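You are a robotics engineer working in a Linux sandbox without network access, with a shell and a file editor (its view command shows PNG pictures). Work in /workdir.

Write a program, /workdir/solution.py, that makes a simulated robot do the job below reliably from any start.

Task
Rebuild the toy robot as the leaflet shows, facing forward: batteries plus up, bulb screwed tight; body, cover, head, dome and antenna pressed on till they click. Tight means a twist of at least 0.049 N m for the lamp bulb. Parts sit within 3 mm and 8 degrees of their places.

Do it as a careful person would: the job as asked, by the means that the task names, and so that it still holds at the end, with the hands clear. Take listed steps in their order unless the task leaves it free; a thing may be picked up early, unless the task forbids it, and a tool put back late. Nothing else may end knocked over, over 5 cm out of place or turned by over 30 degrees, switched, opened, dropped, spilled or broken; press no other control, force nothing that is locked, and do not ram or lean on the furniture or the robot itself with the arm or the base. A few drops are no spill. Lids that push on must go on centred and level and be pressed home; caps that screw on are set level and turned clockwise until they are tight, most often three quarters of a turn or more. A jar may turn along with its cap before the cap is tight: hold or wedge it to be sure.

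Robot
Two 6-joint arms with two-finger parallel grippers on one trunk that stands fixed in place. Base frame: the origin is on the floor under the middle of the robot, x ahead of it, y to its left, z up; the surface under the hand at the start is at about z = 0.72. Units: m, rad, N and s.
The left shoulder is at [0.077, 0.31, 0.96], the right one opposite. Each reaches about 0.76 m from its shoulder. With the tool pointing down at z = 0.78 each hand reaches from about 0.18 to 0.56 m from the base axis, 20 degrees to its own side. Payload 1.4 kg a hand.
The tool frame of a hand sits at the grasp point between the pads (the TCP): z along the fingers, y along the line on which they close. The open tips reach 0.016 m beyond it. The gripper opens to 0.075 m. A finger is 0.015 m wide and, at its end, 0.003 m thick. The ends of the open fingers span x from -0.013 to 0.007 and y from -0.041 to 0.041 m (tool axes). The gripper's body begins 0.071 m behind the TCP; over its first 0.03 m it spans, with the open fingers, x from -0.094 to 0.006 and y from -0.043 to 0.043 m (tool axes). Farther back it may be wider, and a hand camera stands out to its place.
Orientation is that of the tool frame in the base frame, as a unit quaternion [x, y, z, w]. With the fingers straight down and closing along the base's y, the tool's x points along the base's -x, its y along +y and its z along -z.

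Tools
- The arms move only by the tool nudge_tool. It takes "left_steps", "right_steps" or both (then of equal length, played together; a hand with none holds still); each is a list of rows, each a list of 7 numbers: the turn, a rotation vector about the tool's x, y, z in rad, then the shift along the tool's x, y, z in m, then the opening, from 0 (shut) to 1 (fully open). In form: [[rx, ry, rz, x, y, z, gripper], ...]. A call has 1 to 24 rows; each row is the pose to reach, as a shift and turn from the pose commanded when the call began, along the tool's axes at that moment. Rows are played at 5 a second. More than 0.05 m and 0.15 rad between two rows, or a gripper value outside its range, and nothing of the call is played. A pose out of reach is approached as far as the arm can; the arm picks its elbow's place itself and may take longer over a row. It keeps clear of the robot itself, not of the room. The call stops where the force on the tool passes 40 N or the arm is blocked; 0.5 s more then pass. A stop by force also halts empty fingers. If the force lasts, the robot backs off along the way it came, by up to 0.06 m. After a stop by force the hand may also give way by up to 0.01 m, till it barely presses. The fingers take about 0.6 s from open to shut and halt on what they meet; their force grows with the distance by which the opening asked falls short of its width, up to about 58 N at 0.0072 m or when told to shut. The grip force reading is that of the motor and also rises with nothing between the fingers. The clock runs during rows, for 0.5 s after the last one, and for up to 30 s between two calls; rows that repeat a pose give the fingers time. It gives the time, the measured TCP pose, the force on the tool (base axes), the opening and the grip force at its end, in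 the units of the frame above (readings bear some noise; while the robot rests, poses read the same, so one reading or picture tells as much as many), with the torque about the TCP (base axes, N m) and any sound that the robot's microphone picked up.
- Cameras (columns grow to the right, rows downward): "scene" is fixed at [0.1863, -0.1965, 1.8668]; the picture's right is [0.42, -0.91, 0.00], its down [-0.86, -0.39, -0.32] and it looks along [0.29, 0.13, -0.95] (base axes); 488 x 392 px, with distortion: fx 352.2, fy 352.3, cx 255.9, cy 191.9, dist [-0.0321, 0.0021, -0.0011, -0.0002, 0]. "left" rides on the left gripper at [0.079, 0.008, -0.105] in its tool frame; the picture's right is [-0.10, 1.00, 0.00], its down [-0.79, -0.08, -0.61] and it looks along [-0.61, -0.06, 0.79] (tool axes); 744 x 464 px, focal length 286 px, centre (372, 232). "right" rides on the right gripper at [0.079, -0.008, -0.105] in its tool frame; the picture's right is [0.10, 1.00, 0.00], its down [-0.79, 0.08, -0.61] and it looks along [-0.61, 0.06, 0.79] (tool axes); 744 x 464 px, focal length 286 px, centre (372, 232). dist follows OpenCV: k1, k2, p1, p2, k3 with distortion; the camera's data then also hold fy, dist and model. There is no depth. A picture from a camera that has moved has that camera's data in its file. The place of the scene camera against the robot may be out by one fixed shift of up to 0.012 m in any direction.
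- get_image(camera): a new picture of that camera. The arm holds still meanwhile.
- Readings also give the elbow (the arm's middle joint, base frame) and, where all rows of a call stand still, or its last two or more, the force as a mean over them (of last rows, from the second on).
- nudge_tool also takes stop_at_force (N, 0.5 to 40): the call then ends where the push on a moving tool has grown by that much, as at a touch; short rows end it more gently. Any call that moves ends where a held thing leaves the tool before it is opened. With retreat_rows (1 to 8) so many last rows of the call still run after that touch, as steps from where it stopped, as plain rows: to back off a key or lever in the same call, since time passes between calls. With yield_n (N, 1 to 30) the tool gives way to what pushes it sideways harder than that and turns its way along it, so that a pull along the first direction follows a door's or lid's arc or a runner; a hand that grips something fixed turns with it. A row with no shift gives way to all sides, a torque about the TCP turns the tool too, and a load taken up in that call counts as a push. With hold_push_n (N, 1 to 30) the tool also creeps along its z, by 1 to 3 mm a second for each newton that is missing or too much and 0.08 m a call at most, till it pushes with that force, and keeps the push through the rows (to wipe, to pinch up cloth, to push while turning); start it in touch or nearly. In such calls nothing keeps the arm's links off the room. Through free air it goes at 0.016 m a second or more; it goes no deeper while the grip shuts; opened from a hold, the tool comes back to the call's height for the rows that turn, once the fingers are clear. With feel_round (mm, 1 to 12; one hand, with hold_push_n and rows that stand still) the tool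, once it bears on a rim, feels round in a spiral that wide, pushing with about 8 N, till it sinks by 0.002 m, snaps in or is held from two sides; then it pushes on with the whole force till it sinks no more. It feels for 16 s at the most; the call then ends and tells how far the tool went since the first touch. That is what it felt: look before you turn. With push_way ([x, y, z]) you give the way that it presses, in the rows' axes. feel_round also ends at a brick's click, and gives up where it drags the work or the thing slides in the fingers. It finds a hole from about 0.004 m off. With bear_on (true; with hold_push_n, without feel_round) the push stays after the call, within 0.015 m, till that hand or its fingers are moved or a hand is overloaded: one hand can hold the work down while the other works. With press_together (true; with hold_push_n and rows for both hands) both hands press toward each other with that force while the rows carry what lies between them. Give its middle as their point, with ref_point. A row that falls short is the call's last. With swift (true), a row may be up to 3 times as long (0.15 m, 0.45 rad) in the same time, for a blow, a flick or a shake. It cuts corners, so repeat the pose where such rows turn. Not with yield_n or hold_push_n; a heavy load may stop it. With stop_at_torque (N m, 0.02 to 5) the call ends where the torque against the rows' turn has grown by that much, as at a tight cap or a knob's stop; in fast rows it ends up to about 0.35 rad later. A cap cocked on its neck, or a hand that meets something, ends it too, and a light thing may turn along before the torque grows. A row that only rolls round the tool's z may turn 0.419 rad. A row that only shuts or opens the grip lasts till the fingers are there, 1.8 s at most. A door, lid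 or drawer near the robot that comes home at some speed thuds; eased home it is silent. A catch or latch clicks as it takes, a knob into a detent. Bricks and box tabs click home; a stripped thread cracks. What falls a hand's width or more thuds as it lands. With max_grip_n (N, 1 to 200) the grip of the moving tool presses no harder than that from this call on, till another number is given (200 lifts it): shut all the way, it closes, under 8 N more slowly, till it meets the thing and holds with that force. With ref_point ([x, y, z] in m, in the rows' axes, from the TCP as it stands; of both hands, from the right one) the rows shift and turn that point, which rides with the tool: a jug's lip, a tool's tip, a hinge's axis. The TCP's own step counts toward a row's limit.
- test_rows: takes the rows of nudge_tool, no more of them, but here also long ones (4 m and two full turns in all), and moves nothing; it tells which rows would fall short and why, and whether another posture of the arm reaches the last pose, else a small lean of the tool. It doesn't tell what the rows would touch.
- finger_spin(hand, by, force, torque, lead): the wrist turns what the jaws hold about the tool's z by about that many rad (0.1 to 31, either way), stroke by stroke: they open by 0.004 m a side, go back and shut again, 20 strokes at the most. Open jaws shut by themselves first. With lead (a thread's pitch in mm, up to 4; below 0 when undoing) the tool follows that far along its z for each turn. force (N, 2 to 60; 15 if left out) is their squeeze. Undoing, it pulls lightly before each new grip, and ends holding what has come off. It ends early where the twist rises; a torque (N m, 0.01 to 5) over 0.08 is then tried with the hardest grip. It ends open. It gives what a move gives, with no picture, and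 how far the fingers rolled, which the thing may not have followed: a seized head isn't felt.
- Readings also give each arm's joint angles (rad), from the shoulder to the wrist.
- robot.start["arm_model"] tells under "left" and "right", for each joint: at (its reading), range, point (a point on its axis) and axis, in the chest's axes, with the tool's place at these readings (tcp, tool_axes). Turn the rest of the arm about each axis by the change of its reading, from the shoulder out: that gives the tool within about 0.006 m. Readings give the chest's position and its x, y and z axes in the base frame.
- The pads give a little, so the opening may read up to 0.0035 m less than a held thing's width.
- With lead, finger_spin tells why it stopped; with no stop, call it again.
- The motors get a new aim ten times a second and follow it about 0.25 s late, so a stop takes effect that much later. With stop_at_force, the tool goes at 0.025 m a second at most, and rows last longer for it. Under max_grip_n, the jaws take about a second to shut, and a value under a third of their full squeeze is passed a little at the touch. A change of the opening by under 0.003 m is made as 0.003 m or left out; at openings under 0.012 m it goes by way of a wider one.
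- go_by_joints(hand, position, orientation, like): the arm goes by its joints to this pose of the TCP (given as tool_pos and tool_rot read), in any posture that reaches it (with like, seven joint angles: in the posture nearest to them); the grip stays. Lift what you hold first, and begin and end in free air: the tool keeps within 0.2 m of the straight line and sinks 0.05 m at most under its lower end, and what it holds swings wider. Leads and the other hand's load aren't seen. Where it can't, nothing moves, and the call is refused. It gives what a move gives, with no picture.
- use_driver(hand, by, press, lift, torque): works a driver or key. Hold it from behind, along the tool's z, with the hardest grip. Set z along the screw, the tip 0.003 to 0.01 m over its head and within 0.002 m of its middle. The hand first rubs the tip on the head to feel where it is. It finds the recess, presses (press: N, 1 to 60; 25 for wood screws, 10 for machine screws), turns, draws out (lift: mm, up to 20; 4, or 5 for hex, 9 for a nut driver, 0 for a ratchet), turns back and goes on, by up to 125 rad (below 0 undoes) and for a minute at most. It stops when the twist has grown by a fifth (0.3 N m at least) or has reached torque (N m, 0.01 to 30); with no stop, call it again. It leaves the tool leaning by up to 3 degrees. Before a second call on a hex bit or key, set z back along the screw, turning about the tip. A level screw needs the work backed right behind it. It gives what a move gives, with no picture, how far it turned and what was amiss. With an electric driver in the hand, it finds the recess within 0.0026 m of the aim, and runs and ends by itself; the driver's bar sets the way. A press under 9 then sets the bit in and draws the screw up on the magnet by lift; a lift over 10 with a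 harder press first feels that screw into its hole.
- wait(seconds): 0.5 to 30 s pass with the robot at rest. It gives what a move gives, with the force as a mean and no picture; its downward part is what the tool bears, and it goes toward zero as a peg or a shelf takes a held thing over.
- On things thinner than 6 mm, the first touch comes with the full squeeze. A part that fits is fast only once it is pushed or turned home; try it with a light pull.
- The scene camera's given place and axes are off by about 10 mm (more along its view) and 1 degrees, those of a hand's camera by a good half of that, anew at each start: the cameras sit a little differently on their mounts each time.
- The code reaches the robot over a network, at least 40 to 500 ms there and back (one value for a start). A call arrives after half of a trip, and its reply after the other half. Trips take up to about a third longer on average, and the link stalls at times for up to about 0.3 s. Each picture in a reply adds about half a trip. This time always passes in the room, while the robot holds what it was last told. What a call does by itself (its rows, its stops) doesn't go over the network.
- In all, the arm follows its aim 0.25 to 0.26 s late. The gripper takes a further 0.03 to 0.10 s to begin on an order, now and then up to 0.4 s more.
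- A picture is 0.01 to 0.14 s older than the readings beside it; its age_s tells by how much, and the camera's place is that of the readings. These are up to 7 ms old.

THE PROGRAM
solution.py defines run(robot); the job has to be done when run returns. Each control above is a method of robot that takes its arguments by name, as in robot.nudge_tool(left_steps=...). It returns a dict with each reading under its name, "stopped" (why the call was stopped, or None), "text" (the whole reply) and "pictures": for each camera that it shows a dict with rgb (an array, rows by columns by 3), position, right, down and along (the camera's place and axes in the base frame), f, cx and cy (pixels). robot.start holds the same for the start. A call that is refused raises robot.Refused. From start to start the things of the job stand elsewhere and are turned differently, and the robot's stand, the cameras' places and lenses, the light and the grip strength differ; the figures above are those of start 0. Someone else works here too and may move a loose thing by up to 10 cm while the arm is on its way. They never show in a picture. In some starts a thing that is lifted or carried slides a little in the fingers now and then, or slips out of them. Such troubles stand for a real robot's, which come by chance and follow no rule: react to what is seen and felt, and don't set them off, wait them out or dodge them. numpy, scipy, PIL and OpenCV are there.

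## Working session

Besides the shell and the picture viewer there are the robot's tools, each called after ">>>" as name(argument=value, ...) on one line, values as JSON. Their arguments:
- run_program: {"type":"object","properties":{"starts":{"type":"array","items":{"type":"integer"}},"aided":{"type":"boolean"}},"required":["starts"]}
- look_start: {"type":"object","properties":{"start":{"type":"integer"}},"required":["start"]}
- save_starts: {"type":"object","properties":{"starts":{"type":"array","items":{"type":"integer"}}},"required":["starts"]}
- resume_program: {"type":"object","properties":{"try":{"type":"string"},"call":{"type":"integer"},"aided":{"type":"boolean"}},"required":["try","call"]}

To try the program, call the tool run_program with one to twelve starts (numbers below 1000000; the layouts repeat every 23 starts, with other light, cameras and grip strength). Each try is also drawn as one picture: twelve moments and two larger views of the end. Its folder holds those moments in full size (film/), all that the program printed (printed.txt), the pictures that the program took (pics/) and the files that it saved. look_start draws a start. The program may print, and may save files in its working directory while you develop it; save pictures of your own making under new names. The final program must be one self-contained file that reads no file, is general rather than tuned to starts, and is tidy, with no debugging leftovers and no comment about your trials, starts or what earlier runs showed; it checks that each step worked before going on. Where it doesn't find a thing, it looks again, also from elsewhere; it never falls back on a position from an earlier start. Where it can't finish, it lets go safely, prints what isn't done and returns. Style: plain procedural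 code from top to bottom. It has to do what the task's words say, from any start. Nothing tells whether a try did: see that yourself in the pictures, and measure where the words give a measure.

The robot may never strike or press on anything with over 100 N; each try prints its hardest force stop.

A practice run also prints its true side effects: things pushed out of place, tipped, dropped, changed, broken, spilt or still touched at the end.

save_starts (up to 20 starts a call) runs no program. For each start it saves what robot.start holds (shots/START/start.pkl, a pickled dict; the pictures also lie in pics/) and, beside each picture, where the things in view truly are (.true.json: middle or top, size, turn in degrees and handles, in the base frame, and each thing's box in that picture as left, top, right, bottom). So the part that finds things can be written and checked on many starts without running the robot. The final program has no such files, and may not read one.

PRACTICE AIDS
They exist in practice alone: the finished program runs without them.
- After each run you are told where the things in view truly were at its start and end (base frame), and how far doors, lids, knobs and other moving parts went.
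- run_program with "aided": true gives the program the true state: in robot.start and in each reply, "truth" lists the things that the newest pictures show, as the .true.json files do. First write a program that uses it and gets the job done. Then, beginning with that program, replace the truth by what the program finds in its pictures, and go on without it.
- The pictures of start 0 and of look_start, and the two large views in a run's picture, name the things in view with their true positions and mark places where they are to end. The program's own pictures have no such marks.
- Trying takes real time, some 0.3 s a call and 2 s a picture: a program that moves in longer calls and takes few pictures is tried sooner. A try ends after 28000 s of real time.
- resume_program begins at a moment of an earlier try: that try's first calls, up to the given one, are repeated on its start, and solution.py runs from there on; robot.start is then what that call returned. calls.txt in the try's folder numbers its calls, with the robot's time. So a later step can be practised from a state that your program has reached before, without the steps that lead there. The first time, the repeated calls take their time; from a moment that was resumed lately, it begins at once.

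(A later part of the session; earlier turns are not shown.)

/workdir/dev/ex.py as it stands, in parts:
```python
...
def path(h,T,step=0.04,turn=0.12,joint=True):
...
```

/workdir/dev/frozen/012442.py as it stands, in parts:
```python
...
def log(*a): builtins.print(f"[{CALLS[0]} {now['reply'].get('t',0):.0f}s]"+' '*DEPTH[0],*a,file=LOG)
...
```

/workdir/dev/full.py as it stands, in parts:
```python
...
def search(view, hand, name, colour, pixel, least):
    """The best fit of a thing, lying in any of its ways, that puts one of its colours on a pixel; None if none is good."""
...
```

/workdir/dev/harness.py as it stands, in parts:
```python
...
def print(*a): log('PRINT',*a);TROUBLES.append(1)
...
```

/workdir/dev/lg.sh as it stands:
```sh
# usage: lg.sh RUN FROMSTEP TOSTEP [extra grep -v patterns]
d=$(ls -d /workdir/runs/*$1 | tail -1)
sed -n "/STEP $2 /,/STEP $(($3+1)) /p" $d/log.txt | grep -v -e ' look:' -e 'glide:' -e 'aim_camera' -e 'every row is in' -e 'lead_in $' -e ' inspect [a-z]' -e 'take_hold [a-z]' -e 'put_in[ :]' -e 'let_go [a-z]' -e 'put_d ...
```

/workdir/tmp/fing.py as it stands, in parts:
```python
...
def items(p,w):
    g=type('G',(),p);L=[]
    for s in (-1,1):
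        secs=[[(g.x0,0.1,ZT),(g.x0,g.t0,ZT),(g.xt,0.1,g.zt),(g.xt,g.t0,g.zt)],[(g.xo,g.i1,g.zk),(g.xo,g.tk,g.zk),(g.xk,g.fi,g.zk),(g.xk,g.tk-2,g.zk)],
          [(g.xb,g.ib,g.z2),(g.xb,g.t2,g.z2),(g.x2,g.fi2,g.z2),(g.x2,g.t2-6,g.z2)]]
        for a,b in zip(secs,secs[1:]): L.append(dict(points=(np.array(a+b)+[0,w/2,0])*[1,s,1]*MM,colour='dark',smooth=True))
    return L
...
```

View /workdir/tmp/m.png

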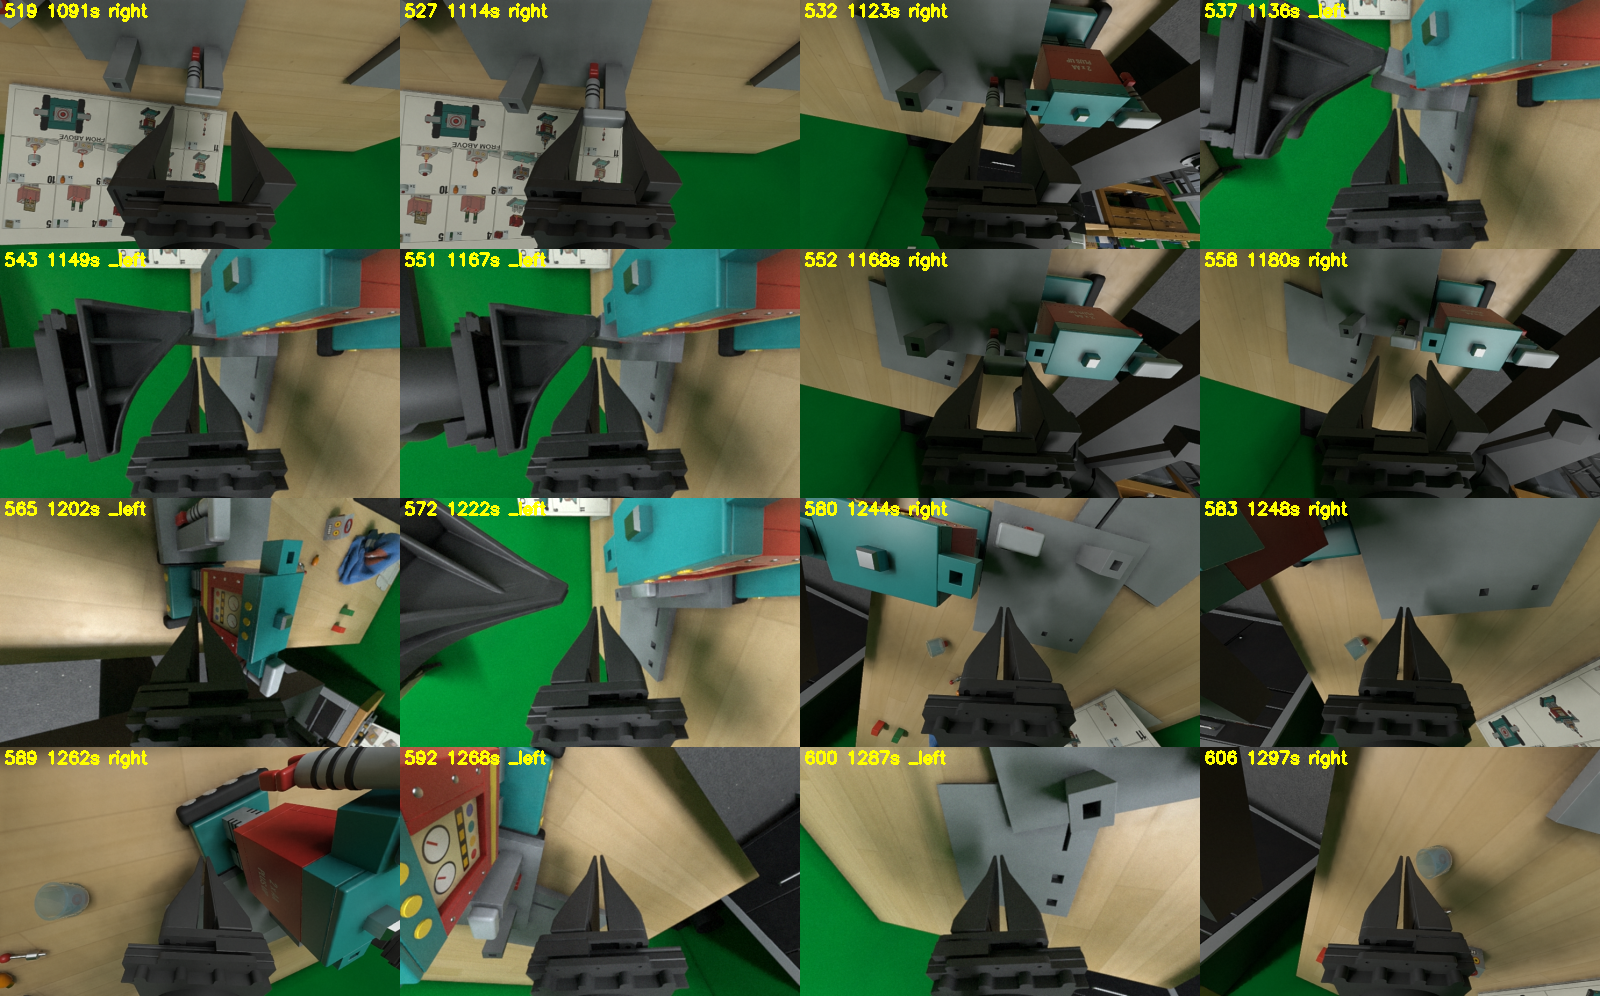

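```bash
cd /workdir; cat src/b_shapes.py | sed -n 60,188p; for r in runs/026_start* runs/025_start*; do echo -n "$r: "; grep -A14 'take_hold arm' $r/log.txt | grep -e 'glide' -e 'take_hold:' -e 'bring' | sed -e 's/\[[0-9]* [0-9]*s\] *//' | grep -B1 -A1 'take_hold:' | sed -e 's/ F\[.*//' -e 's/width//' -e 's/force.*off//' -e 's/bring.*> /b/' | tr '\n' ' ' | cut -c1-330; echo; done 2>/dev/null | head -12
```

```text
                 mark(1, -1, (s * 24, -50.5, 17.8), 6.3, 'yellow')] + [mark(0, s, (s * 60, y, 13.6), 9, 'steel') for y in (-40, -13.3, 13.3, 40)]
        leg += [mark(2, s, (0, 0, 25 + s * 25), (8.5, 8.5), 'any')]
        for z in (17, 25, 33):
            leg += [mark(1, s, (0, s * 15, z), (26, 2.7), 'stripe')] + [mark(0, s, (s * 13, y, z), (7, 2.7), 'stripe') for y in (-11.5, 11.5)]
        body += [block((s * 25.4, s * 39), (-26.4, -18), (22.4, 70), 'red'), block((s * 21.1, s * 25.4), (-26.4, -23.2), (22.4, 70), 'red'),
                 block((s * 30.1, s * 35.6), (-18.5, 18.5), (70, 75), 'grey', bevel=(1.2, 2)),
                 mark(2, 1, (s * 18, 5.3, 70), (15.3, 15.3), 'any'), mark(2, -1, (s * 20, 0, 0), (8.5, 8.5), 'any')]
        cover += [block((s * 38.9, s * 63), (-12, 12), (2.9, 20), 'teal'), mark(2, 1, (s * 51.1, 0, 20), (8.4, 8.4), 'any')]
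        head += [rod(6.6, s * 25.1, s * 28, 'red', at=(0, 0, 21.7), axis=0), mark(1, -1, (s * 9.3, -22, 26.5), 6.4, 'yellow')]
        panel += [mark(1, -1, (s * 9.1, -2, 34.3), 6.9, 'grey')] + [mark(1, -1, (s * x, -2, 8.85), 3.1, 'any') for x in (4.55, 13.65)]
    arm = [block((-9, 31), (-9, 9), (64, 76), 'grey', 3.4), rod(7.5, 19, 64, 'grey', at=(22.3, 0, 0)), block((17.2, 27), (-13, 13), (0, 17.5), 'red'),
           block((-4, 4), (-4, 4), (48, 64), 'grey', bevel=(1, -1.4))]
    arm += [rod(7.8, z, z + 2.7, 'stripe', at=(22.3, 0, 0), hollow=True) for z in (29.1, 36.3, 43.6)]
    ball = np.linspace(0.2, np.pi - 0.2, 9)
    foam = block((-100, 100), (-95, 95), (0, 16), 'grey')
    return dict(
        base=base, leg=leg, body=body, cover=cover, head=head, panel=panel, arm=arm,
        battery=[rod(7.1, 0, 34.4, 'green'), rod(7.1, 34.4, 47.8, 'steel'), rod(2.6, 47.8, 49, 'steel')],
        bulb=[rod(3.9, 0, 7.6, 'any'), lathe([(5.7, 7.6), (7.3, 12.1), (7.3, 23.8), (4, 29)], 'orange')],
        dome=[lathe([(19.8, 0), (19.8, 24.4), (15.8, 30)], 'glass', smooth=True), rod(6.8, 30, 39, 'red')]
        + [mark(2, -1, (0, 0, 0), radius, 'glass') for radius in (16.7, 19.7)],
        antenna=[rod(2.1, 0, 8, 'steel'), rod(5.8, 8, 19, 'steel'), rod(1.8, 19, 37, 'steel'), lathe(list(zip(6 * np.sin(ball), 42 - 6 * np.cos(ball))), 'red')],
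        tray=[foam] + [mark(2, 1, (x, -65, 16), (16, 16), 'any') for x in (-70, -20)],
        rack=[foam] + [block((x - 11, x + 11), (54, 76), (16, 85), 'grey') for x in (-75, 30)],
        shop=[block((40, 470), (174, 300), (0, 40), 'any'), block((40, 470), (195, 330), (40, 260), 'any'), block((315, 480), (-80, 100), (0, 55), 'any')])


# Cuts through a finger from its tip back: z, then x, inner y and outer y on the camera's side and on the far side.
FINGER = np.array([(15, 5.8, 0.1, 3, -7.1, 0.1, 3), (-9.5, 5, 1.75, 7.45, -29, 0.9, 5.45), (-51, 5.3, 4.3, 24.5, -58, 2.2, 18.5),
                   (-70, 6, 4.3, 25, -94, 2.2, 20)])


def finger_pieces(opening, count=3):
    cuts = [[(x, y, z) for x, inner, outer in np.reshape(sides, (2, 3)) for y in (inner, outer)] for z, *sides in FINGER]
    return [solid((np.array(a + b) + [0, opening / 2, 0]) * [1, s, 1], 'dark', smooth=True) for s in BOTH for a, b in zip(cuts[:count], cuts[1:])]


def points_along(a, b, step):
    n = max(1, round(np.linalg.norm(b - a) / step))
    return a + (b - a) * ((np.arange(n) + 0.5) / n)[:, None], np.linalg.norm(b - a) / n / step


def hull_of(piece):
    """The piece's hull, its distinct planes, and the plane of each of the hull's triangles."""
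    hull = ConvexHull(piece['points'])
    _, first, face = np.unique(np.round(hull.equations * [1, 1, 1, 20], 4) + 0.0, axis=0, return_index=True, return_inverse=True)
    return hull, hull.equations[first], face.ravel()


def screens_of(pieces):
    """What hides the view: planes and corners of the pieces, and balls round them."""
    pieces = [p for p in pieces if 'points' in p and not p.get('hollow')]
    middles = np.array([p['points'].mean(0) for p in pieces])
    return dict(planes=[hull_of(p)[1] for p in pieces], corners=[p['points'] for p in pieces], middles=middles,
                radii=np.array([np.linalg.norm(p['points'] - m, axis=1).max() for p, m in zip(pieces, middles)]))


def prism_of(piece):
    """The upright box or cylinder round a piece: middle, half sizes and the radius by which its plan is grown."""
    low, high = piece['points'].min(0), piece['points'].max(0)
    radius = (high - low)[0] / 2 * bool(piece.get('round'))
    return np.r_[(low + high) / 2, (high - low) / 2 - [radius, radius, 0], radius]


def buried(screens, points, depth):
    return np.any([(points @ planes[:, :3].T + planes[:, 3]).max(1) < -depth for planes in screens['planes']], 0)


def without_seams(edges, pieces):
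    """Leaves out the edge points at which a face goes on flush in another of the pieces."""
    left, right, over = (buried(screens_of(pieces), edges[:, :3] + 0.1 * MM * (a * edges[:, 6:9] + b * edges[:, 9:12]), 0) for a, b in ((1, -1), (-1, 1), (1, 1)))
    return edges[over | ~(left | right) | (edges[:, 12] == 0)]


def build(pieces, step=2 * MM, grain=3 * MM):
    """A model: edge points (place, way, the two faces' normals, sharp, weight) and skin points (place, normal, colour)."""
    chance = np.random.default_rng(0)
    solids, marks = [p for p in pieces if 'points' in p], [p for p in pieces if 'ring' in p]
    edges, skin = [], []
    for piece in solids:
        (hull, planes, face), own = hull_of(piece), []
        for i, corners in enumerate(hull.simplices):
            normal = planes[face[i], :3]
            for k, j in enumerate(hull.neighbors[i]):
                next_normal = planes[face[j], :3]
                if j > i and normal @ next_normal < 0.9995:
                    a, b = hull.points[np.delete(corners, k)]
                    points, weight = points_along(a, b, step)
                    sharp = normal @ next_normal < 0.75 and not piece.get('smooth')
                    own += [[*p, *unit(b - a), *normal, *next_normal, sharp, weight] for p in points]
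            a, b, c = hull.points[corners]
            count = int(np.linalg.norm(skew(b - a) @ (c - a)) / 2 / grain ** 2 + chance.random())
            skin += [[*p, *normal, COLOURS.index(piece['colour'])] for p in chance.dirichlet([1, 1, 1], count) @ hull.points[corners]]
        edges += list(without_seams(np.array(own), [p for p in solids if p['colour'] == piece['colour'] and not p.get('hollow')] + [piece | dict(hollow=False)]))
    skin = np.array(skin)
    for piece in marks:
        ring, normal = piece['ring'], piece['normal']
        for a, b in zip(ring, np.roll(ring, -1, 0)):
            points, weight = points_along(a, b, step)
            edges += [[*p, *unit(b - a), *normal, *normal, True, weight] for p in points if not piece.get('faint')]
        inward = np.cross(np.roll(ring, -1, 0) - ring, normal)
        inward *= np.sign(inward[0] @ (ring.mean(0) - ring[0]))
        on = (np.abs((skin[:, :3] - ring[0]) @ normal) < 1.1 * MM) & (skin[:, 3:6] @ normal > 0.9)
        skin[on & (skin[:, :3] @ inward.T > (ring * inward).sum(1)).all(1), 6] = COLOURS.index(piece['colour'])
    edges, screens = np.array(edges, float), screens_of(pieces)
    skin = skin[~buried(screens, skin[:, :3] + 0.4 * MM * skin[:, 3:6], 0)]
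    corners = np.vstack([piece['points'] for piece in solids])
    corners = corners[ConvexHull(corners).vertices]
    middle = (corners.min(0) + corners.max(0)) / 2
    return dict(edges=edges[~buried(screens, edges[:, :3], 0.15 * MM)], skin=chance.permutation(skin), screens=screens, corners=corners,
                prisms=np.array([prism_of(piece) for piece in solids]), middle=middle, radius=np.linalg.norm(corners - middle, axis=1).max())


@functools.cache
def model_of(kind):
    return build(part_pieces()[kind], *dict(tray=(4 * MM, 8 * MM), rack=(4 * MM, 8 * MM), shop=(0.1, 0.05)).get(kind, ()))


@functools.cache
def gripper_screens(opening):
    body = [block((-94, 6), (-50, 50), (-92, -60), 'dark'), block((-93, -58), (-60, 60), (-66, -52), 'dark'), rod(34, -200, -92, 'dark', at=(-44, 0, 0))]
    return screens_of(finger_pieces(opening) + body)


def finger_model(opening):
    """The fingers' outline as the hand's own camera sees it."""
    model = build(finger_pieces(opening, 2))
    x, z = model['edges'][:, 0] / MM, model['edges'][:, 2] / MM
    return model | dict(edges=model['edges'][(z > -50) & (x > -40) & (np.abs(z - FINGER[1, 0]) > 0.01)])
runs/026_start112: 
runs/026_start69: b[-0.1 0.6 -0.0 -1.0 -0.0 -0.5] take_hold:  39.4/40.0  [-0.0 0.6 0.0 1.0 0.0 0.1] glide: [0.0 0.2 -0.0 -0.6 -0.2 -0.8] -- b[0.5 0.5 0.2 -1.0 -0.5 -1.7] take_hold:  39.2/40.0  [-0.1 0.5 0.0 1.4 -0.0 0.8] glide: [-0.3 1.6 -0.1 -4.0 -0.7 -13.5] 

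runs/026_start76: glide: [-0.1 -0.2 -0.1 1.6 0.6 -0.3] take_hold:  39.1/40.0  [0.1 -0.2 -0.1 -1.0 -0.0 1.1] glide: [-0.2 0.1 0.0 -0.1 -0.3 -0.1] -- glide: [-0.0 -0.1 -0.3 1.4 0.1 0.3] take_hold:  39.1/40.0  [0.1 -0.1 -0.0 -1.2 -0.0 0.5] glide: [0.0 0.2 0.0 -0.4 0.5 -0.0] 

runs/026_start77: b[-0.2 0.7 0.2 -2.0 0.7 -0.9] take_hold:  17.4/18.0  [-0.3 0.1 -0.2 -0.8 -0.0 0.8] glide: [0.0 -0.1 0.0 0.3 0.5 1.6] -- glide: [-0.0 -0.0 -0.1 0.4 -0.1 0.0] take_hold:  17.4/18.0  [0.0 -0.0 0.0 0.1 0.0 -0.0] glide: [-0.0 0.4 0.0 -2.1 -0.1 -2.1] 

runs/026_start83: glide: [-0.2 0.1 0.0 -0.2 -0.1 1.0] take_hold:  39.2/40.0  [0.1 0.1 -0.1 -0.2 0.0 -0.9] glide: [0.0 -0.2 0.0 0.1 0.1 3.9] -- b[-0.2 -0.1 0.1 1.4 -1.4 -0.1] take_hold:  17.6/18.0  [-0.0 -0.2 0.0 -1.4 0.0 0.7] glide: [0.1 -0.5 0.0 1.4 -0.1 4.4] 

runs/026_start84: glide: [0.0 -0.1 -0.0 1.6 0.3 -0.7] take_hold:  39.0/40.0  [-0.0 -0.1 0.0 -0.8 0.0 1.4] glide: [0.0 0.1 0.1 0.1 0.4 0.8] -- glide: [-0.2 0.1 0.0 0.5 -0.1 -0.4] take_hold:  39.1/40.0  [0.1 0.1 -0.2 -0.2 -0.0 0.7] glide: [0.0 0.1 0.1 0.2 0.3 0.2] 

runs/026_start85: b[0.1 0.6 0.1 0.1 -0.3 -0.1] take_hold:  39.1/40.0  [0.0 0.7 -0.1 -0.0 -0.0 0.1] glide: [0.0 0.1 0.0 -0.2 0.1 0.5] -- b[0.3 0.4 0.1 -1.0 0.3 -1.7] take_hold:  39.1/40.0  [-0.1 0.4 0.1 1.7 0.0 1.1] glide: [-0.0 0.0 -0.1 -0.2 -0.8 1.2] 
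```

```bash
cd /workdir; for r in runs/026_start{86,87,90,92} runs/025_start*; do echo -n "${r#runs/}: "; grep -A14 'take_hold arm' $r/log.txt | grep -e 'glide' -e 'take_hold:' -e 'bring' | sed -e 's/\[[0-9]* [0-9]*s\] *//' | grep -B1 -A1 'take_hold:' | sed -e 's/ F\[.*//' -e 's/width//' -e 's/force.*off.*//' -e 's/bring.*> /b/' -e 's/take_hold: *//' -e 's/glide: //' | tr '\n' ' ' | cut -c1-250; echo; done 2>/dev/null; W=160 bash dev/lg.sh 026_start90 8 9 | grep -n -A12 "plan: arm.*pad" | head -60 | cut -c1-170 | grep -v "off \["
```

```text
026_start86: b[0.1 0.5 0.0 -1.1 -0.0 -0.1] 39.0/40.0  [-0.0 -0.3 0.1 0.6 -0.4 2.2] -- b[0.1 0.3 -0.2 -0.4 -0.9 0.4] 39.5/40.0  [0.0 -0.2 0.1 -0.2 0.0 -0.3] 

026_start87: b[0.0 -0.1 0.2 1.3 1.1 -0.9] 38.9/40.0  [-0.1 0.4 -0.1 -0.7 -0.9 -2.7] -- b[-0.2 0.4 0.2 0.8 0.5 -0.1] 38.9/40.0  [-0.0 0.1 0.1 -0.7 0.6 -0.0] 

026_start90: b[0.0 -0.3 -0.3 3.4 -0.8 4.6] 40.9/40.0  [0.5 -2.0 -0.1 6.5 0.6 17.0] -- b[-0.8 0.6 0.1 -0.2 -1.1 -0.1] 17.5/18.0  [-0.1 -0.1 -0.1 -0.8 0.7 3.1] -- [0.1 0.1 0.1 -1.4 0.1 0.1] 17.4/18.0  [1.8 0.7 0.1 -2.2 5.0 -16.3] 

026_start92: b[0.1 0.3 0.1 -0.4 -0.3 -0.8] 39.1/40.0  [0.0 0.6 -0.0 -2.8 -0.2 -3.7] -- b[0.0 0.0 -0.0 1.1 -0.7 -0.6] 39.1/40.0  [-0.0 -0.0 0.1 0.7 0.9 1.9] 

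025_start*: 
5:[436] plan: arm 1 cost 2.8 right w40 lean 31>30 last True to [ 0.28 -0.08  0.83] pad [11. -3. 82.]
6-[441] bring 1 [-0.0 0.1 -1.1 7.9 -3.1 -14.1] > [-0.1 0.0 -0.4 0.1 -1.4 1.1]
7-[444] bring 2 [-0.1 0.2 -0.4 0.1 -2.5 -2.2] > [0.0 -0.3 -0.3 3.4 -0.8 4.6]
9-[447] dip: -17.0 z 825.4 F[6.9, 1.5, -1.8]
10-[448] check_hold arm 1 0.76 moved [1.4 -1.9 -1.2 -1.0 -0.3 0.9] w40.7 est [611, -161, 795] y-87 t1 true [614, -167, 794] y-89 t0
11:[448] plan: arm 1 cost 3.7 right w41 lean 29>28 last True to [ 0.28 -0.08  0.83] pad [11. -7. 79.]
12-[454] try_poses arm 1 27 moved [3.2 0.6 -0.5 0.3 7.2 2.9]
13-[454] try_poses arm 1 1530 moved [60.8 0.9 -3.0 0.4 28.5 15.7]
14-[454] PRINT Trouble: the arm sits another way in the jaws.
15-[454] recover 
16:[454] plan: arm 1 cost 0.5 right w41 lean 28>36 last True to [ 0.28 -0.08  0.83] pad [11.  0. 85.]
17-[457] check_hold arm 1 0.74 moved [0.5 1.4 -0.5 -0.2 0.1 0.6] w39.6 est [266, -89, 891] y-134 t1 true [273, -90, 891] y-136 t2
19-[463] bring 2 [2.2 -0.1 -2.0 6.1 7.3 -7.2] > [0.1 0.1 -0.2 0.3 0.5 0.6]
21-[469] bring 4 [0.3 0.3 -0.3 0.0 0.4 -1.1] > [0.6 -0.2 0.3 0.1 -0.2 -0.4]
22-[470] dip: 8.6 z 883.6 F[-1.1, 0.1, -0.9]
24-[472] lead_in: True
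25-[472] lower_in 
26-[474] press: 2.0 at [279.5 -76.1 879.9] lean 39.4 F[1.1, 0.2, 1.5]
27-[477] press: 2.0 at [279.3 -75.5 878. ] lean 39.0 F[-1.4, 0.4, 1.9]
28-[478] lower_in: True
--
54:[674] plan: arm 2 cost 0.7 left w18 lean 29>30 last True to [ 0.38 -0.    0.83] pad [19.  0. 71.]
55-[679] TEXT test_rows left hand would fall short: row 16 (row 16: joint 6 at its end (1 is at the shoulder); short by 0.015 m and 3.613 rad; another posture of t
56-[683] bring 1 [-0.1 0.2 0.1 -6.4 -4.2 -7.7] > [0.3 0.1 0.1 -1.1 0.9 -2.6]
57-[686] bring 2 [-0.1 0.1 -0.0 -0.8 0.8 -1.2] > [-0.8 0.6 0.1 -0.2 -1.1 -0.1]
59-[689] try_poses arm 2 1650 moved [0.2 -71.2 0.1 21.1 0.2 16.1]
60-[689] PRINT Trouble: the arm cannot be made out in the jaws.
61-[689] recover 
62-[690] put_back arm 2
63-[695] bring 3 [-0.6 0.1 0.1 -0.5 -1.3 -2.8] > [0.0 0.4 0.3 -0.7 1.6 -2.5]
64-[699] let_go: est [262, -206, 781] y-117 t2 true [266, -204, 805] y-118 t1
65-[700] put_back: est [267, -201, 783] y-116 t2 true [268, -204, 779] y-118 t2
66-[700] turn_toy 22
--
73:[719] plan: arm 2 cost 1.5 left w18 lean 28>30 last True to [0.38 0.02 0.83] pad [19.  0. 71.]
74-[727] bring 1 [-0.3 0.8 0.2 -6.4 -3.1 -13.7] > [-0.4 0.0 -0.2 -0.5 -1.4 3.4]
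76-[731] check_hold arm 2 0.67 moved [-1.6 -2.4 -0.3 -1.0 0.2 0.8] w17.4 est [263, -222, 825] y-118 t2 true [267, -220, 826] y-119 t1
77:[731] plan: arm 2 cost 1.2 left w17 lean 29>27 last True to [0.38 0.02 0.83] pad [17.  0. 67.]
78-[735] check_hold arm 2 0.73 moved [-0.1 1.2 0.2 0.1 0.2 -1.0] w17.4 est [395, 19, 895] y15 t1 true [403, 18, 894] y13 t2
80-[741] bring 1 [0.3 -0.7 0.7 -6.7 -0.6 -10.7] > [0.0 -0.2 0.1 -0.3 -0.2 0.7]
82-[747] bring 4 [0.1 -0.3 -0.1 -1.2 -1.3 -0.9] > [0.6 -0.7 -0.0 -0.4 -0.3 -0.8]
83-[748] dip: 9.0 z 884.7 F[-2.8, 3.4, -2.0]
85-[750] lead_in: True
86-[750] lower_in 
87-[751] lower_in: True
88-[754] let_go: est [389, 19, 866] y15 t1 true [396, 18, 874] y14 t3
89-[754] finish 
```

```bash
cd /workdir; cat src/c_vision.py
```

```text
# ---------------------------------------------------------------- Fitting a shape to a picture

WOOD_TINT = np.array([0.19, -0.42])
MARGIN = 40


def chroma(rgb):
    level = np.log(rgb + np.float32(6))
    return level[..., 0] - level[..., 1], level[..., 2] - level[..., 1]


def ramp(x, nought, one):
    return np.clip((x - nought) / (one - nought), 0, 1)


def wood_balance(rgb):
    """The gains that give the table top its usual tint and brightness, or None if too little of it shows."""
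    pixels = cv2.blur(rgb, (5, 5))[::5, ::5].reshape(-1, 3).astype(np.float32)
    u, v = chroma(pixels)
    wood = pixels[(u > 0.04) & (u < 0.42) & (v < -0.2) & (v > -0.8) & (pixels[:, 1] > 50)]
    if len(wood) < 0.08 * len(pixels):
        return None
    wood = wood[wood[:, 1] > np.percentile(wood[:, 1], 40)]
    red, blue = np.exp(WOOD_TINT - np.median(chroma(wood), 1))
    return np.array([red, 1, blue]) * 145 / np.median(wood[:, 1])


def colour_maps(image):
    """For each colour's name, how well each pixel agrees with it (0 to 255)."""
    u, v = chroma(image)
    light = np.maximum(np.maximum(image[..., 0], image[..., 1]), image[..., 2])
    cool = v - 0.55 * np.minimum(u, 0)
    around = cv2.morphologyEx(light, cv2.MORPH_CLOSE, np.ones((11, 11), np.uint8))
    plain = ramp(np.abs(u), 0.65, 0.35)
    maps = dict(
        any=plain, steel=0.85 * plain * ramp(v, -0.9, -0.6),
        grey=plain * ramp(u, 0.2, 0.12) * ramp(cool, -0.34, -0.22) * ramp(light, 15, 40),
        dark=ramp(light, 85, 55) * ramp(np.abs(u), 0.9, 0.5),
        stripe=plain * ramp(light / (around + 1), 0.8, 0.6) * ramp(around, 40, 60) * ramp(cool, -0.45, -0.25),
        red=ramp(u, 0.35, 0.6) * ramp(v, -0.85, -0.5),
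        teal=ramp(u, -0.35, -0.7) * ramp(v, -0.6, -0.35),
        orange=ramp(u, 0.2, 0.35) * ramp(v, -0.7, -1.0),
        yellow=ramp(u, 0.6, 0.4) * ramp(u, -0.65, -0.35) * ramp(v, -0.3, -0.6),
        green=ramp(u, 0, -0.22) * ramp(v, -0.28, -0.45),
        cream=ramp(u, 0.175, 0.13) * ramp(u, -0.3, -0.1) * ramp(v, -0.18, -0.3),
        glass=plain * ramp(u, 0.13, 0.05) * ramp(cool, -0.38, -0.26))
    return np.stack([(255 * maps[name]).astype(np.uint8) for name in COLOURS])


def make_view(picture, gain):
    soft = cv2.GaussianBlur(picture['rgb'].astype(np.float32) * np.float32(gain), (0, 0), 0.6)
    level = np.sqrt(cv2.GaussianBlur(soft, (0, 0), 2.0) / 110 + 0.12)
    gx, gy = (cv2.Scharr(soft, -1, *order, scale=1 / 32) / level for order in ((1, 0), (0, 1)))
    grain = max(1.6, 2.2 * float(np.percentile(np.linalg.norm(gx[::3, ::3], axis=2), 35)))
    return dict(gx=gx, gy=gy, grain=grain, colours=colour_maps(soft), f=picture['f'],
                centre=np.array([picture['cx'], picture['cy']]) - 0.5, size=np.array(soft.shape[1::-1]))


def project(view, points):
    return view['centre'] + view['f'] * points[..., :2] / np.maximum(points[..., 2:], 0.01)


def hidden(screens, eye, points, grow):
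    """Which points lie behind the screens as seen from the eye, all in the screens' frame."""
    out = np.zeros(len(points), bool)
    far = np.linalg.norm(points - eye, axis=1)
    rays, to = (points - eye) / far[:, None], screens['middles'] - eye
    along = to @ rays.T
    close = ((to * to).sum(1)[:, None] - along ** 2 < (screens['radii'][:, None] + grow) ** 2) & (along - screens['radii'][:, None] < far)
    for k in np.flatnonzero(close.any(1)):
        near, planes = np.flatnonzero(close[k] & ~out), screens['planes'][k]
        slope = rays[near] @ planes[:, :3].T + 1e-12
        t = -(planes[:, :3] @ eye + planes[:, 3] + 0.12 * MM - grow) / slope
        out[near] = np.where(slope < 0, t, 0).max(1) < np.minimum(np.where(slope >= 0, t, 9).min(1), far[near] - 0.3 * MM)
    return out


def in_sight(view, model, T, points, others):
    """Which points of a model at T (in the camera's frame) show. The others are (screens, the camera's pose among them, margin)."""
    points = apply(T, points)
    pixels = project(view, points)
    seen = (points[:, 2] > 0.02) & (pixels > 3).all(1) & (pixels < view['size'] - 4).all(1)
    for screens, camera, grow in [(model['screens'], inv(T), 0.0), *others]:
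        seen[seen] = ~hidden(screens, camera[:3, 3], apply(camera, points[seen]), grow)
    return seen


def outline(view, model, T, others=()):
    """The edge points that show: their places in the model, their normals in the picture and their weights."""
    edges = model['edges']
    rays = unit(inv(T)[:3, 3] - edges[:, :3])
    a, b = (rays * edges[:, 6:9]).sum(1), (rays * edges[:, 9:12]).sum(1)
    crease = (np.maximum(a, b) > 0.12) & ((a + b > 0.3) | (a * b < 0))
    keep = np.flatnonzero(np.where(edges[:, 12] > 0, crease, a * b < 0))
    keep = keep[in_sight(view, model, T, edges[keep, :3], others)]
    edges, rays = edges[keep], rays[keep]
    across, outward = np.cross(edges[:, 3:6], rays), edges[:, 6:9] + edges[:, 9:12]
    normals = np.where(edges[:, 12:13] > 0, across, outward - rays * (outward * rays).sum(1)[:, None]) @ T[:3, :3].T
    nearness = np.minimum(1, 0.16 / apply(T, edges[:, :3])[:, 2])
    return edges[:, :3], unit(normals[:, :2]), edges[:, 13] * np.linalg.norm(across, axis=1) * nearness


def skin_points(view, model, T, others, most):
    """The skin points that show, their colours and their weights; a rare colour counts for more."""
    skin = model['skin']
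    facing = (unit(inv(T)[:3, 3] - skin[:, :3]) * skin[:, 3:6]).sum(1)
    keep = np.flatnonzero((facing > 0.2) & (skin[:, 6] > 0))[:most]
    keep = keep[in_sight(view, model, T, skin[keep, :3], others)]
    colour = skin[keep, 6].astype(int)
    return skin[keep, :3], colour, facing[keep] / np.sqrt(np.bincount(colour, minlength=1)[colour] + 4)


def colour_share(view, model, T, others=()):
    points, colour, weight = skin_points(view, model, T, others, 500)
    u, v = np.round(project(view, apply(T, points))).astype(int).T
    return view['colours'][colour, v, u] @ weight / 255 / (weight.sum() + 0.05)


def edge_strength(view, across, along):
    power = np.einsum('...i,...i', across, across) - 2 * np.einsum('...i,...i', along, along)
    slope = np.maximum(np.sqrt(np.maximum(power, 0)) - 0.7 * view['grain'], 0)
    return slope / (slope + 2 * view['grain'])


def scan(view, pixels, normals, reach):
    """The four strongest edges of the picture along each normal: their offsets in pixels and their strengths."""
    steps = np.arange(-reach, reach + 0.1, 0.5)
    line = pixels[:, None] + steps[:, None] * normals[:, None]
    lines = [(line + aside * normals[:, None, ::-1] * [1, -1]).astype(np.float32) for aside in (-1.2, 0, 1.2)]
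    gx, gy = (sum(cv2.remap(view[name], at, None, cv2.INTER_CUBIC) for at in lines) / 3 for name in ('gx', 'gy'))
    nx, ny = normals.T.astype(np.float32)[:, :, None, None]
    across, along = gx * nx + gy * ny, gx * ny - gy * nx
    slope = np.linalg.norm(across, axis=2)
    before, here, after = slope[:, :-2], slope[:, 1:-1], slope[:, 2:]
    strength = edge_strength(view, across, along)[:, 1:-1] * ((here > before) & (here >= after))
    strength *= np.minimum(1, 2.5 * here / (cv2.dilate(slope, np.ones((1, 11), np.uint8))[:, 1:-1] + 1e-6)) ** 2
    offset = steps[1:-1] + 0.25 * (before - after) / np.minimum(before - 2 * here + after, -1e-6)
    best = np.argsort(-strength, 1)[:, :4]
    strength = np.take_along_axis(strength, best, 1)
    return np.where(strength > 0, np.take_along_axis(offset, best, 1), 99), strength


def fit(view, model, T, prior, others=(), expected=None, widths=(2.5, 1.4, 0.8)):
    """Moves a model from T till its edges lie on the picture's, held back by the prior covariance round the expected pose.

    Gives the pose, what the picture alone tells about it (information and pull), how much of the model shows,
    and the shares of its edges and colours that agree.
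    """
    expected, firm = T if expected is None else expected, np.linalg.inv(prior)
    for width in widths:
        points, normals, weight = outline(view, model, T, others)
        if len(points) < 5:
            return dict(pose=T, shown=0.0, edges=0.0, colours=0.0, score=0.0)
        placed = apply(T, points)
        push = view['f'] / placed[:, 2:] * np.c_[normals, -(normals * placed[:, :2]).sum(1) / placed[:, 2]] @ T[:3, :3]
        J = np.c_[np.cross(points, push), push]
        offset, strength = scan(view, project(view, placed), normals, 2.5 * width + 1.5)
        back, step = firm @ untwist(inv(T) @ expected), np.zeros(6)
        for sigma in np.array([1, 1, 0.85, 0.7, 0.7]) * width:
            likely = strength * np.exp(-0.5 * ((offset - (J @ step)[:, None]) / sigma) ** 2)
            total = likely.sum(1) + 1e-9
            trust = weight * total / (total + 0.15) * 0.5 / sigma ** 2
            information, pull = J.T @ (J * trust[:, None]), J.T @ (trust * (likely * offset).sum(1) / total)
            step = np.linalg.solve(firm + information, back + pull)
        T = T @ twist(step)
    hit = (np.minimum(1, 2.2 * strength) * np.exp(-0.5 * ((offset - (J @ step)[:, None]) / 0.8) ** 2)).max(1)
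    edges, colours = hit @ weight / (weight.sum() + 2), colour_share(view, model, T, others)
    return dict(pose=T, information=information, pull=pull - information @ step, shown=weight.sum(), edges=edges, colours=colours,
                score=0.65 * edges + 0.35 * colours)


def coarse_maps(view):
    """Half-size maps of the edges in eight directions and of the colours, widened so that near misses still count."""
    if 'coarse' not in view:
        maps = []
        for c, s in np.float32([(np.cos(a), np.sin(a)) for a in np.arange(8) * np.pi / 8]):
            strength = edge_strength(view, view['gx'] * c + view['gy'] * s, view['gx'] * s - view['gy'] * c)
            strength = cv2.GaussianBlur(cv2.dilate(strength, np.ones((3, 3), np.uint8)), (0, 0), 1.0)
            maps.append((strength - 0.5 * cv2.blur(strength, (15, 15)))[::2, ::2])
        maps += [cv2.GaussianBlur(m, (0, 0), 0.8)[::2, ::2] / np.float32(255) for m in view['colours']]
        view['coarse'] = np.pad(np.stack(maps), ((0, 0), (MARGIN, MARGIN), (MARGIN, MARGIN)))
    return view['coarse']


def slide(view, model, T, reach, others=(), peaks=1):
    """Slides a model over the picture by up to so many pixels; gives the best pairs of score and pose."""
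    points, normals, weight = outline(view, model, T, others)
    if len(points) < 8:
        return []
    skin, colour, share = skin_points(view, model, T, others, 160)
    few = slice(None, None, len(points) // 220 + 1)
    layers = np.r_[np.round(np.arctan2(normals[few, 1], normals[few, 0]) * 8 / np.pi).astype(int) % 8, 8 + colour]
    weights = np.float32(np.r_[1.3 * weight[few] / (weight[few].sum() + 3), 0.5 * share / (share.sum() + 0.1)])
    half = min(MARGIN - 1, int(reach / 2))
    u, v = np.round(project(view, apply(T, np.vstack([points[few], skin]))) / 2).astype(int).T + MARGIN - half
    windows = np.lib.stride_tricks.sliding_window_view(coarse_maps(view), (2 * half + 1,) * 2, (1, 2))
    score = np.tensordot(weights, windows[layers, v, u], 1)
    tops = np.argwhere(score >= cv2.dilate(score, np.ones((5, 5), np.uint8)))
    scale = 2 * apply(T, model['middle'])[2] / view['f']
    return [(score[i, j], shift([(j - half) * scale, (i - half) * scale, 0]) @ T) for i, j in tops[np.argsort(-score[tuple(tops.T)])[:peaks]]]
```

```bash
cd /workdir; cat > dev/pic.py <<'E'
import sys,glob,cv2,numpy as np,os,json
def pics_of(run):
    d=sorted(glob.glob(f'/workdir/runs/*{run}'))[-1]
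    calls=[l.split() for l in open(d+'/calls.txt')];g=[int(c[0]) for c in calls if c[3]=='get_image']
    files=sorted(glob.glob(d+'/pics/*.png'),key=lambda f:int(os.path.basename(f).split('_')[0]))[-len(g):]
    return dict(zip(g,files))
if __name__=='__main__':
    P=pics_of(sys.argv[1]);ims=[]
    for c in sys.argv[2:]:
        im=cv2.imread(P[int(c)]);cv2.putText(im,c,(4,20),0,.7,(0,255,255),2);ims.append(im)
    if len(ims)%2 and len(ims)>1: ims.append(ims[0]*0)
    cv2.imwrite('/workdir/tmp/m.png',np.vstack([np.hstack(ims[i:i+2]) for i in range(0,len(ims),2)]))
E
python dev/pic.py 030_start203 519 527 449 452 2>/dev/null || python -c "
import sys;sys.path.insert(0,'dev');from pic import *
print([c for c in pics_of('030_start203') if 440<c<460])"
```

```text
[441, 445, 451, 452, 458]
```

```bash
cd /workdir; python dev/pic.py 030_start203 519 527 445 451
```

```text
(no output)
```

View /workdir/tmp/m.png

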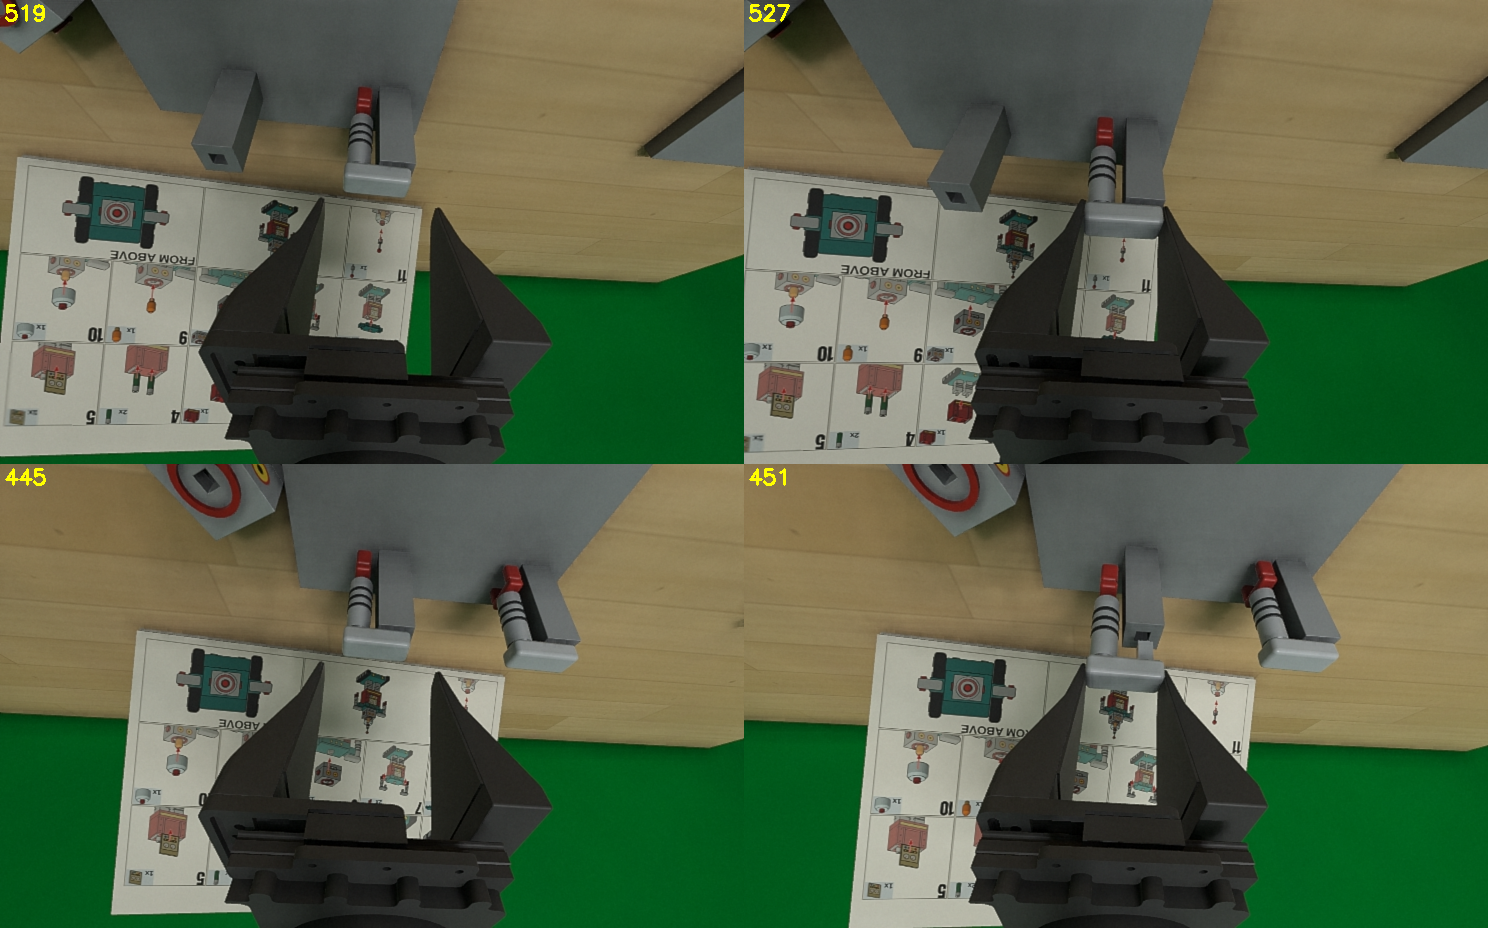

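```bash
cd /workdir; python - <<'E'
import glob,re,collections,numpy as np
D=collections.defaultdict(list)
for f in sorted(glob.glob('runs/02[2-9]_start*/log.txt')):
    k=None
    for l in open(f):
        m=re.search(r'\] +take_hold (\w+)',l)
        if m:k=m[1]
        m=re.search(r'take_hold: width ([\d.]+)/([\d.]+)',l)
        if m: D[k,float(m[2])].append((round(float(m[1])-float(m[2]),1),f[5:16]))
for k,v in sorted(D.items()):
    x=np.array([a for a,_ in v]);print(k,len(v),np.percentile(x,[0,10,50,90,100]).round(1),[(a,b) for a,b in v if a>np.median(x)+0.9][:5])
E
ls runs | cut -c1-3 | uniq -c | tail -9
```

```text
('antenna', 3.6) 6 [-1.2 -1.2 -0.9 -0.6 -0.6] []
('antenna', 11.6) 24 [-1.  -1.  -0.8 -0.6 -0.6] []
('antenna', 48.0) 2 [-1.3 -1.3 -1.3 -1.3 -1.3] []
('arm', 18.0) 13 [-0.7 -0.6 -0.6 -0.4 -0.4] []
('arm', 40.0) 69 [-1.2 -1.  -0.8 -0.5  0.9] [(0.3, '023_start47'), (0.9, '026_start90')]
('base', 8.0) 4 [-0.3 -0.3 -0.2 -0.2 -0.2] []
('base', 48.0) 44 [-0.5 -0.3 -0.2 -0.1  0. ] []
('battery', 14.2) 85 [-1.1 -0.9 -0.6 -0.5 -0.3] []
('body', 52.6) 53 [0.  0.  0.2 0.2 0.3] []
('body', 70.0) 49 [-0.5 -0.4 -0.3 -0.1  1.4] [(1.4, '023_start54')]
('bulb', 14.6) 49 [-0.7 -0.7 -0.6 -0.4 -0.2] []
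('bulb', 29.0) 10 [-0.9 -0.9 -0.6 -0.6 -0.6] []
('cover', 52.4) 40 [0.  0.1 0.2 0.2 0.3] []
('dome', 39.6) 44 [-1.3 -1.2 -0.8 -0.3  0. ] []
('head', 44.0) 21 [-0.7 -0.6 -0.4 -0.3 -0.3] []
('head', 56.0) 19 [-1.  -1.  -0.8 -0.7 -0.6] []
('leg', 26.0) 9 [-0.6 -0.6 -0.5 -0.5 -0.4] []
('leg', 30.0) 92 [-0.5 -0.4 -0.3 -0.2 -0.1] []
('leg', 50.0) 2 [-0.2 -0.2 -0.2 -0.2 -0.2] []
('panel', 4.0) 41 [-0.5 -0.4 -0.2 -0.1  0. ] []
('panel', 48.8) 1 [0.3 0.3 0.3 0.3 0.3] []
      1 021
     12 022
     12 023
     12 024
     12 026
      1 027
      1 028
      1 029
     12 030
```

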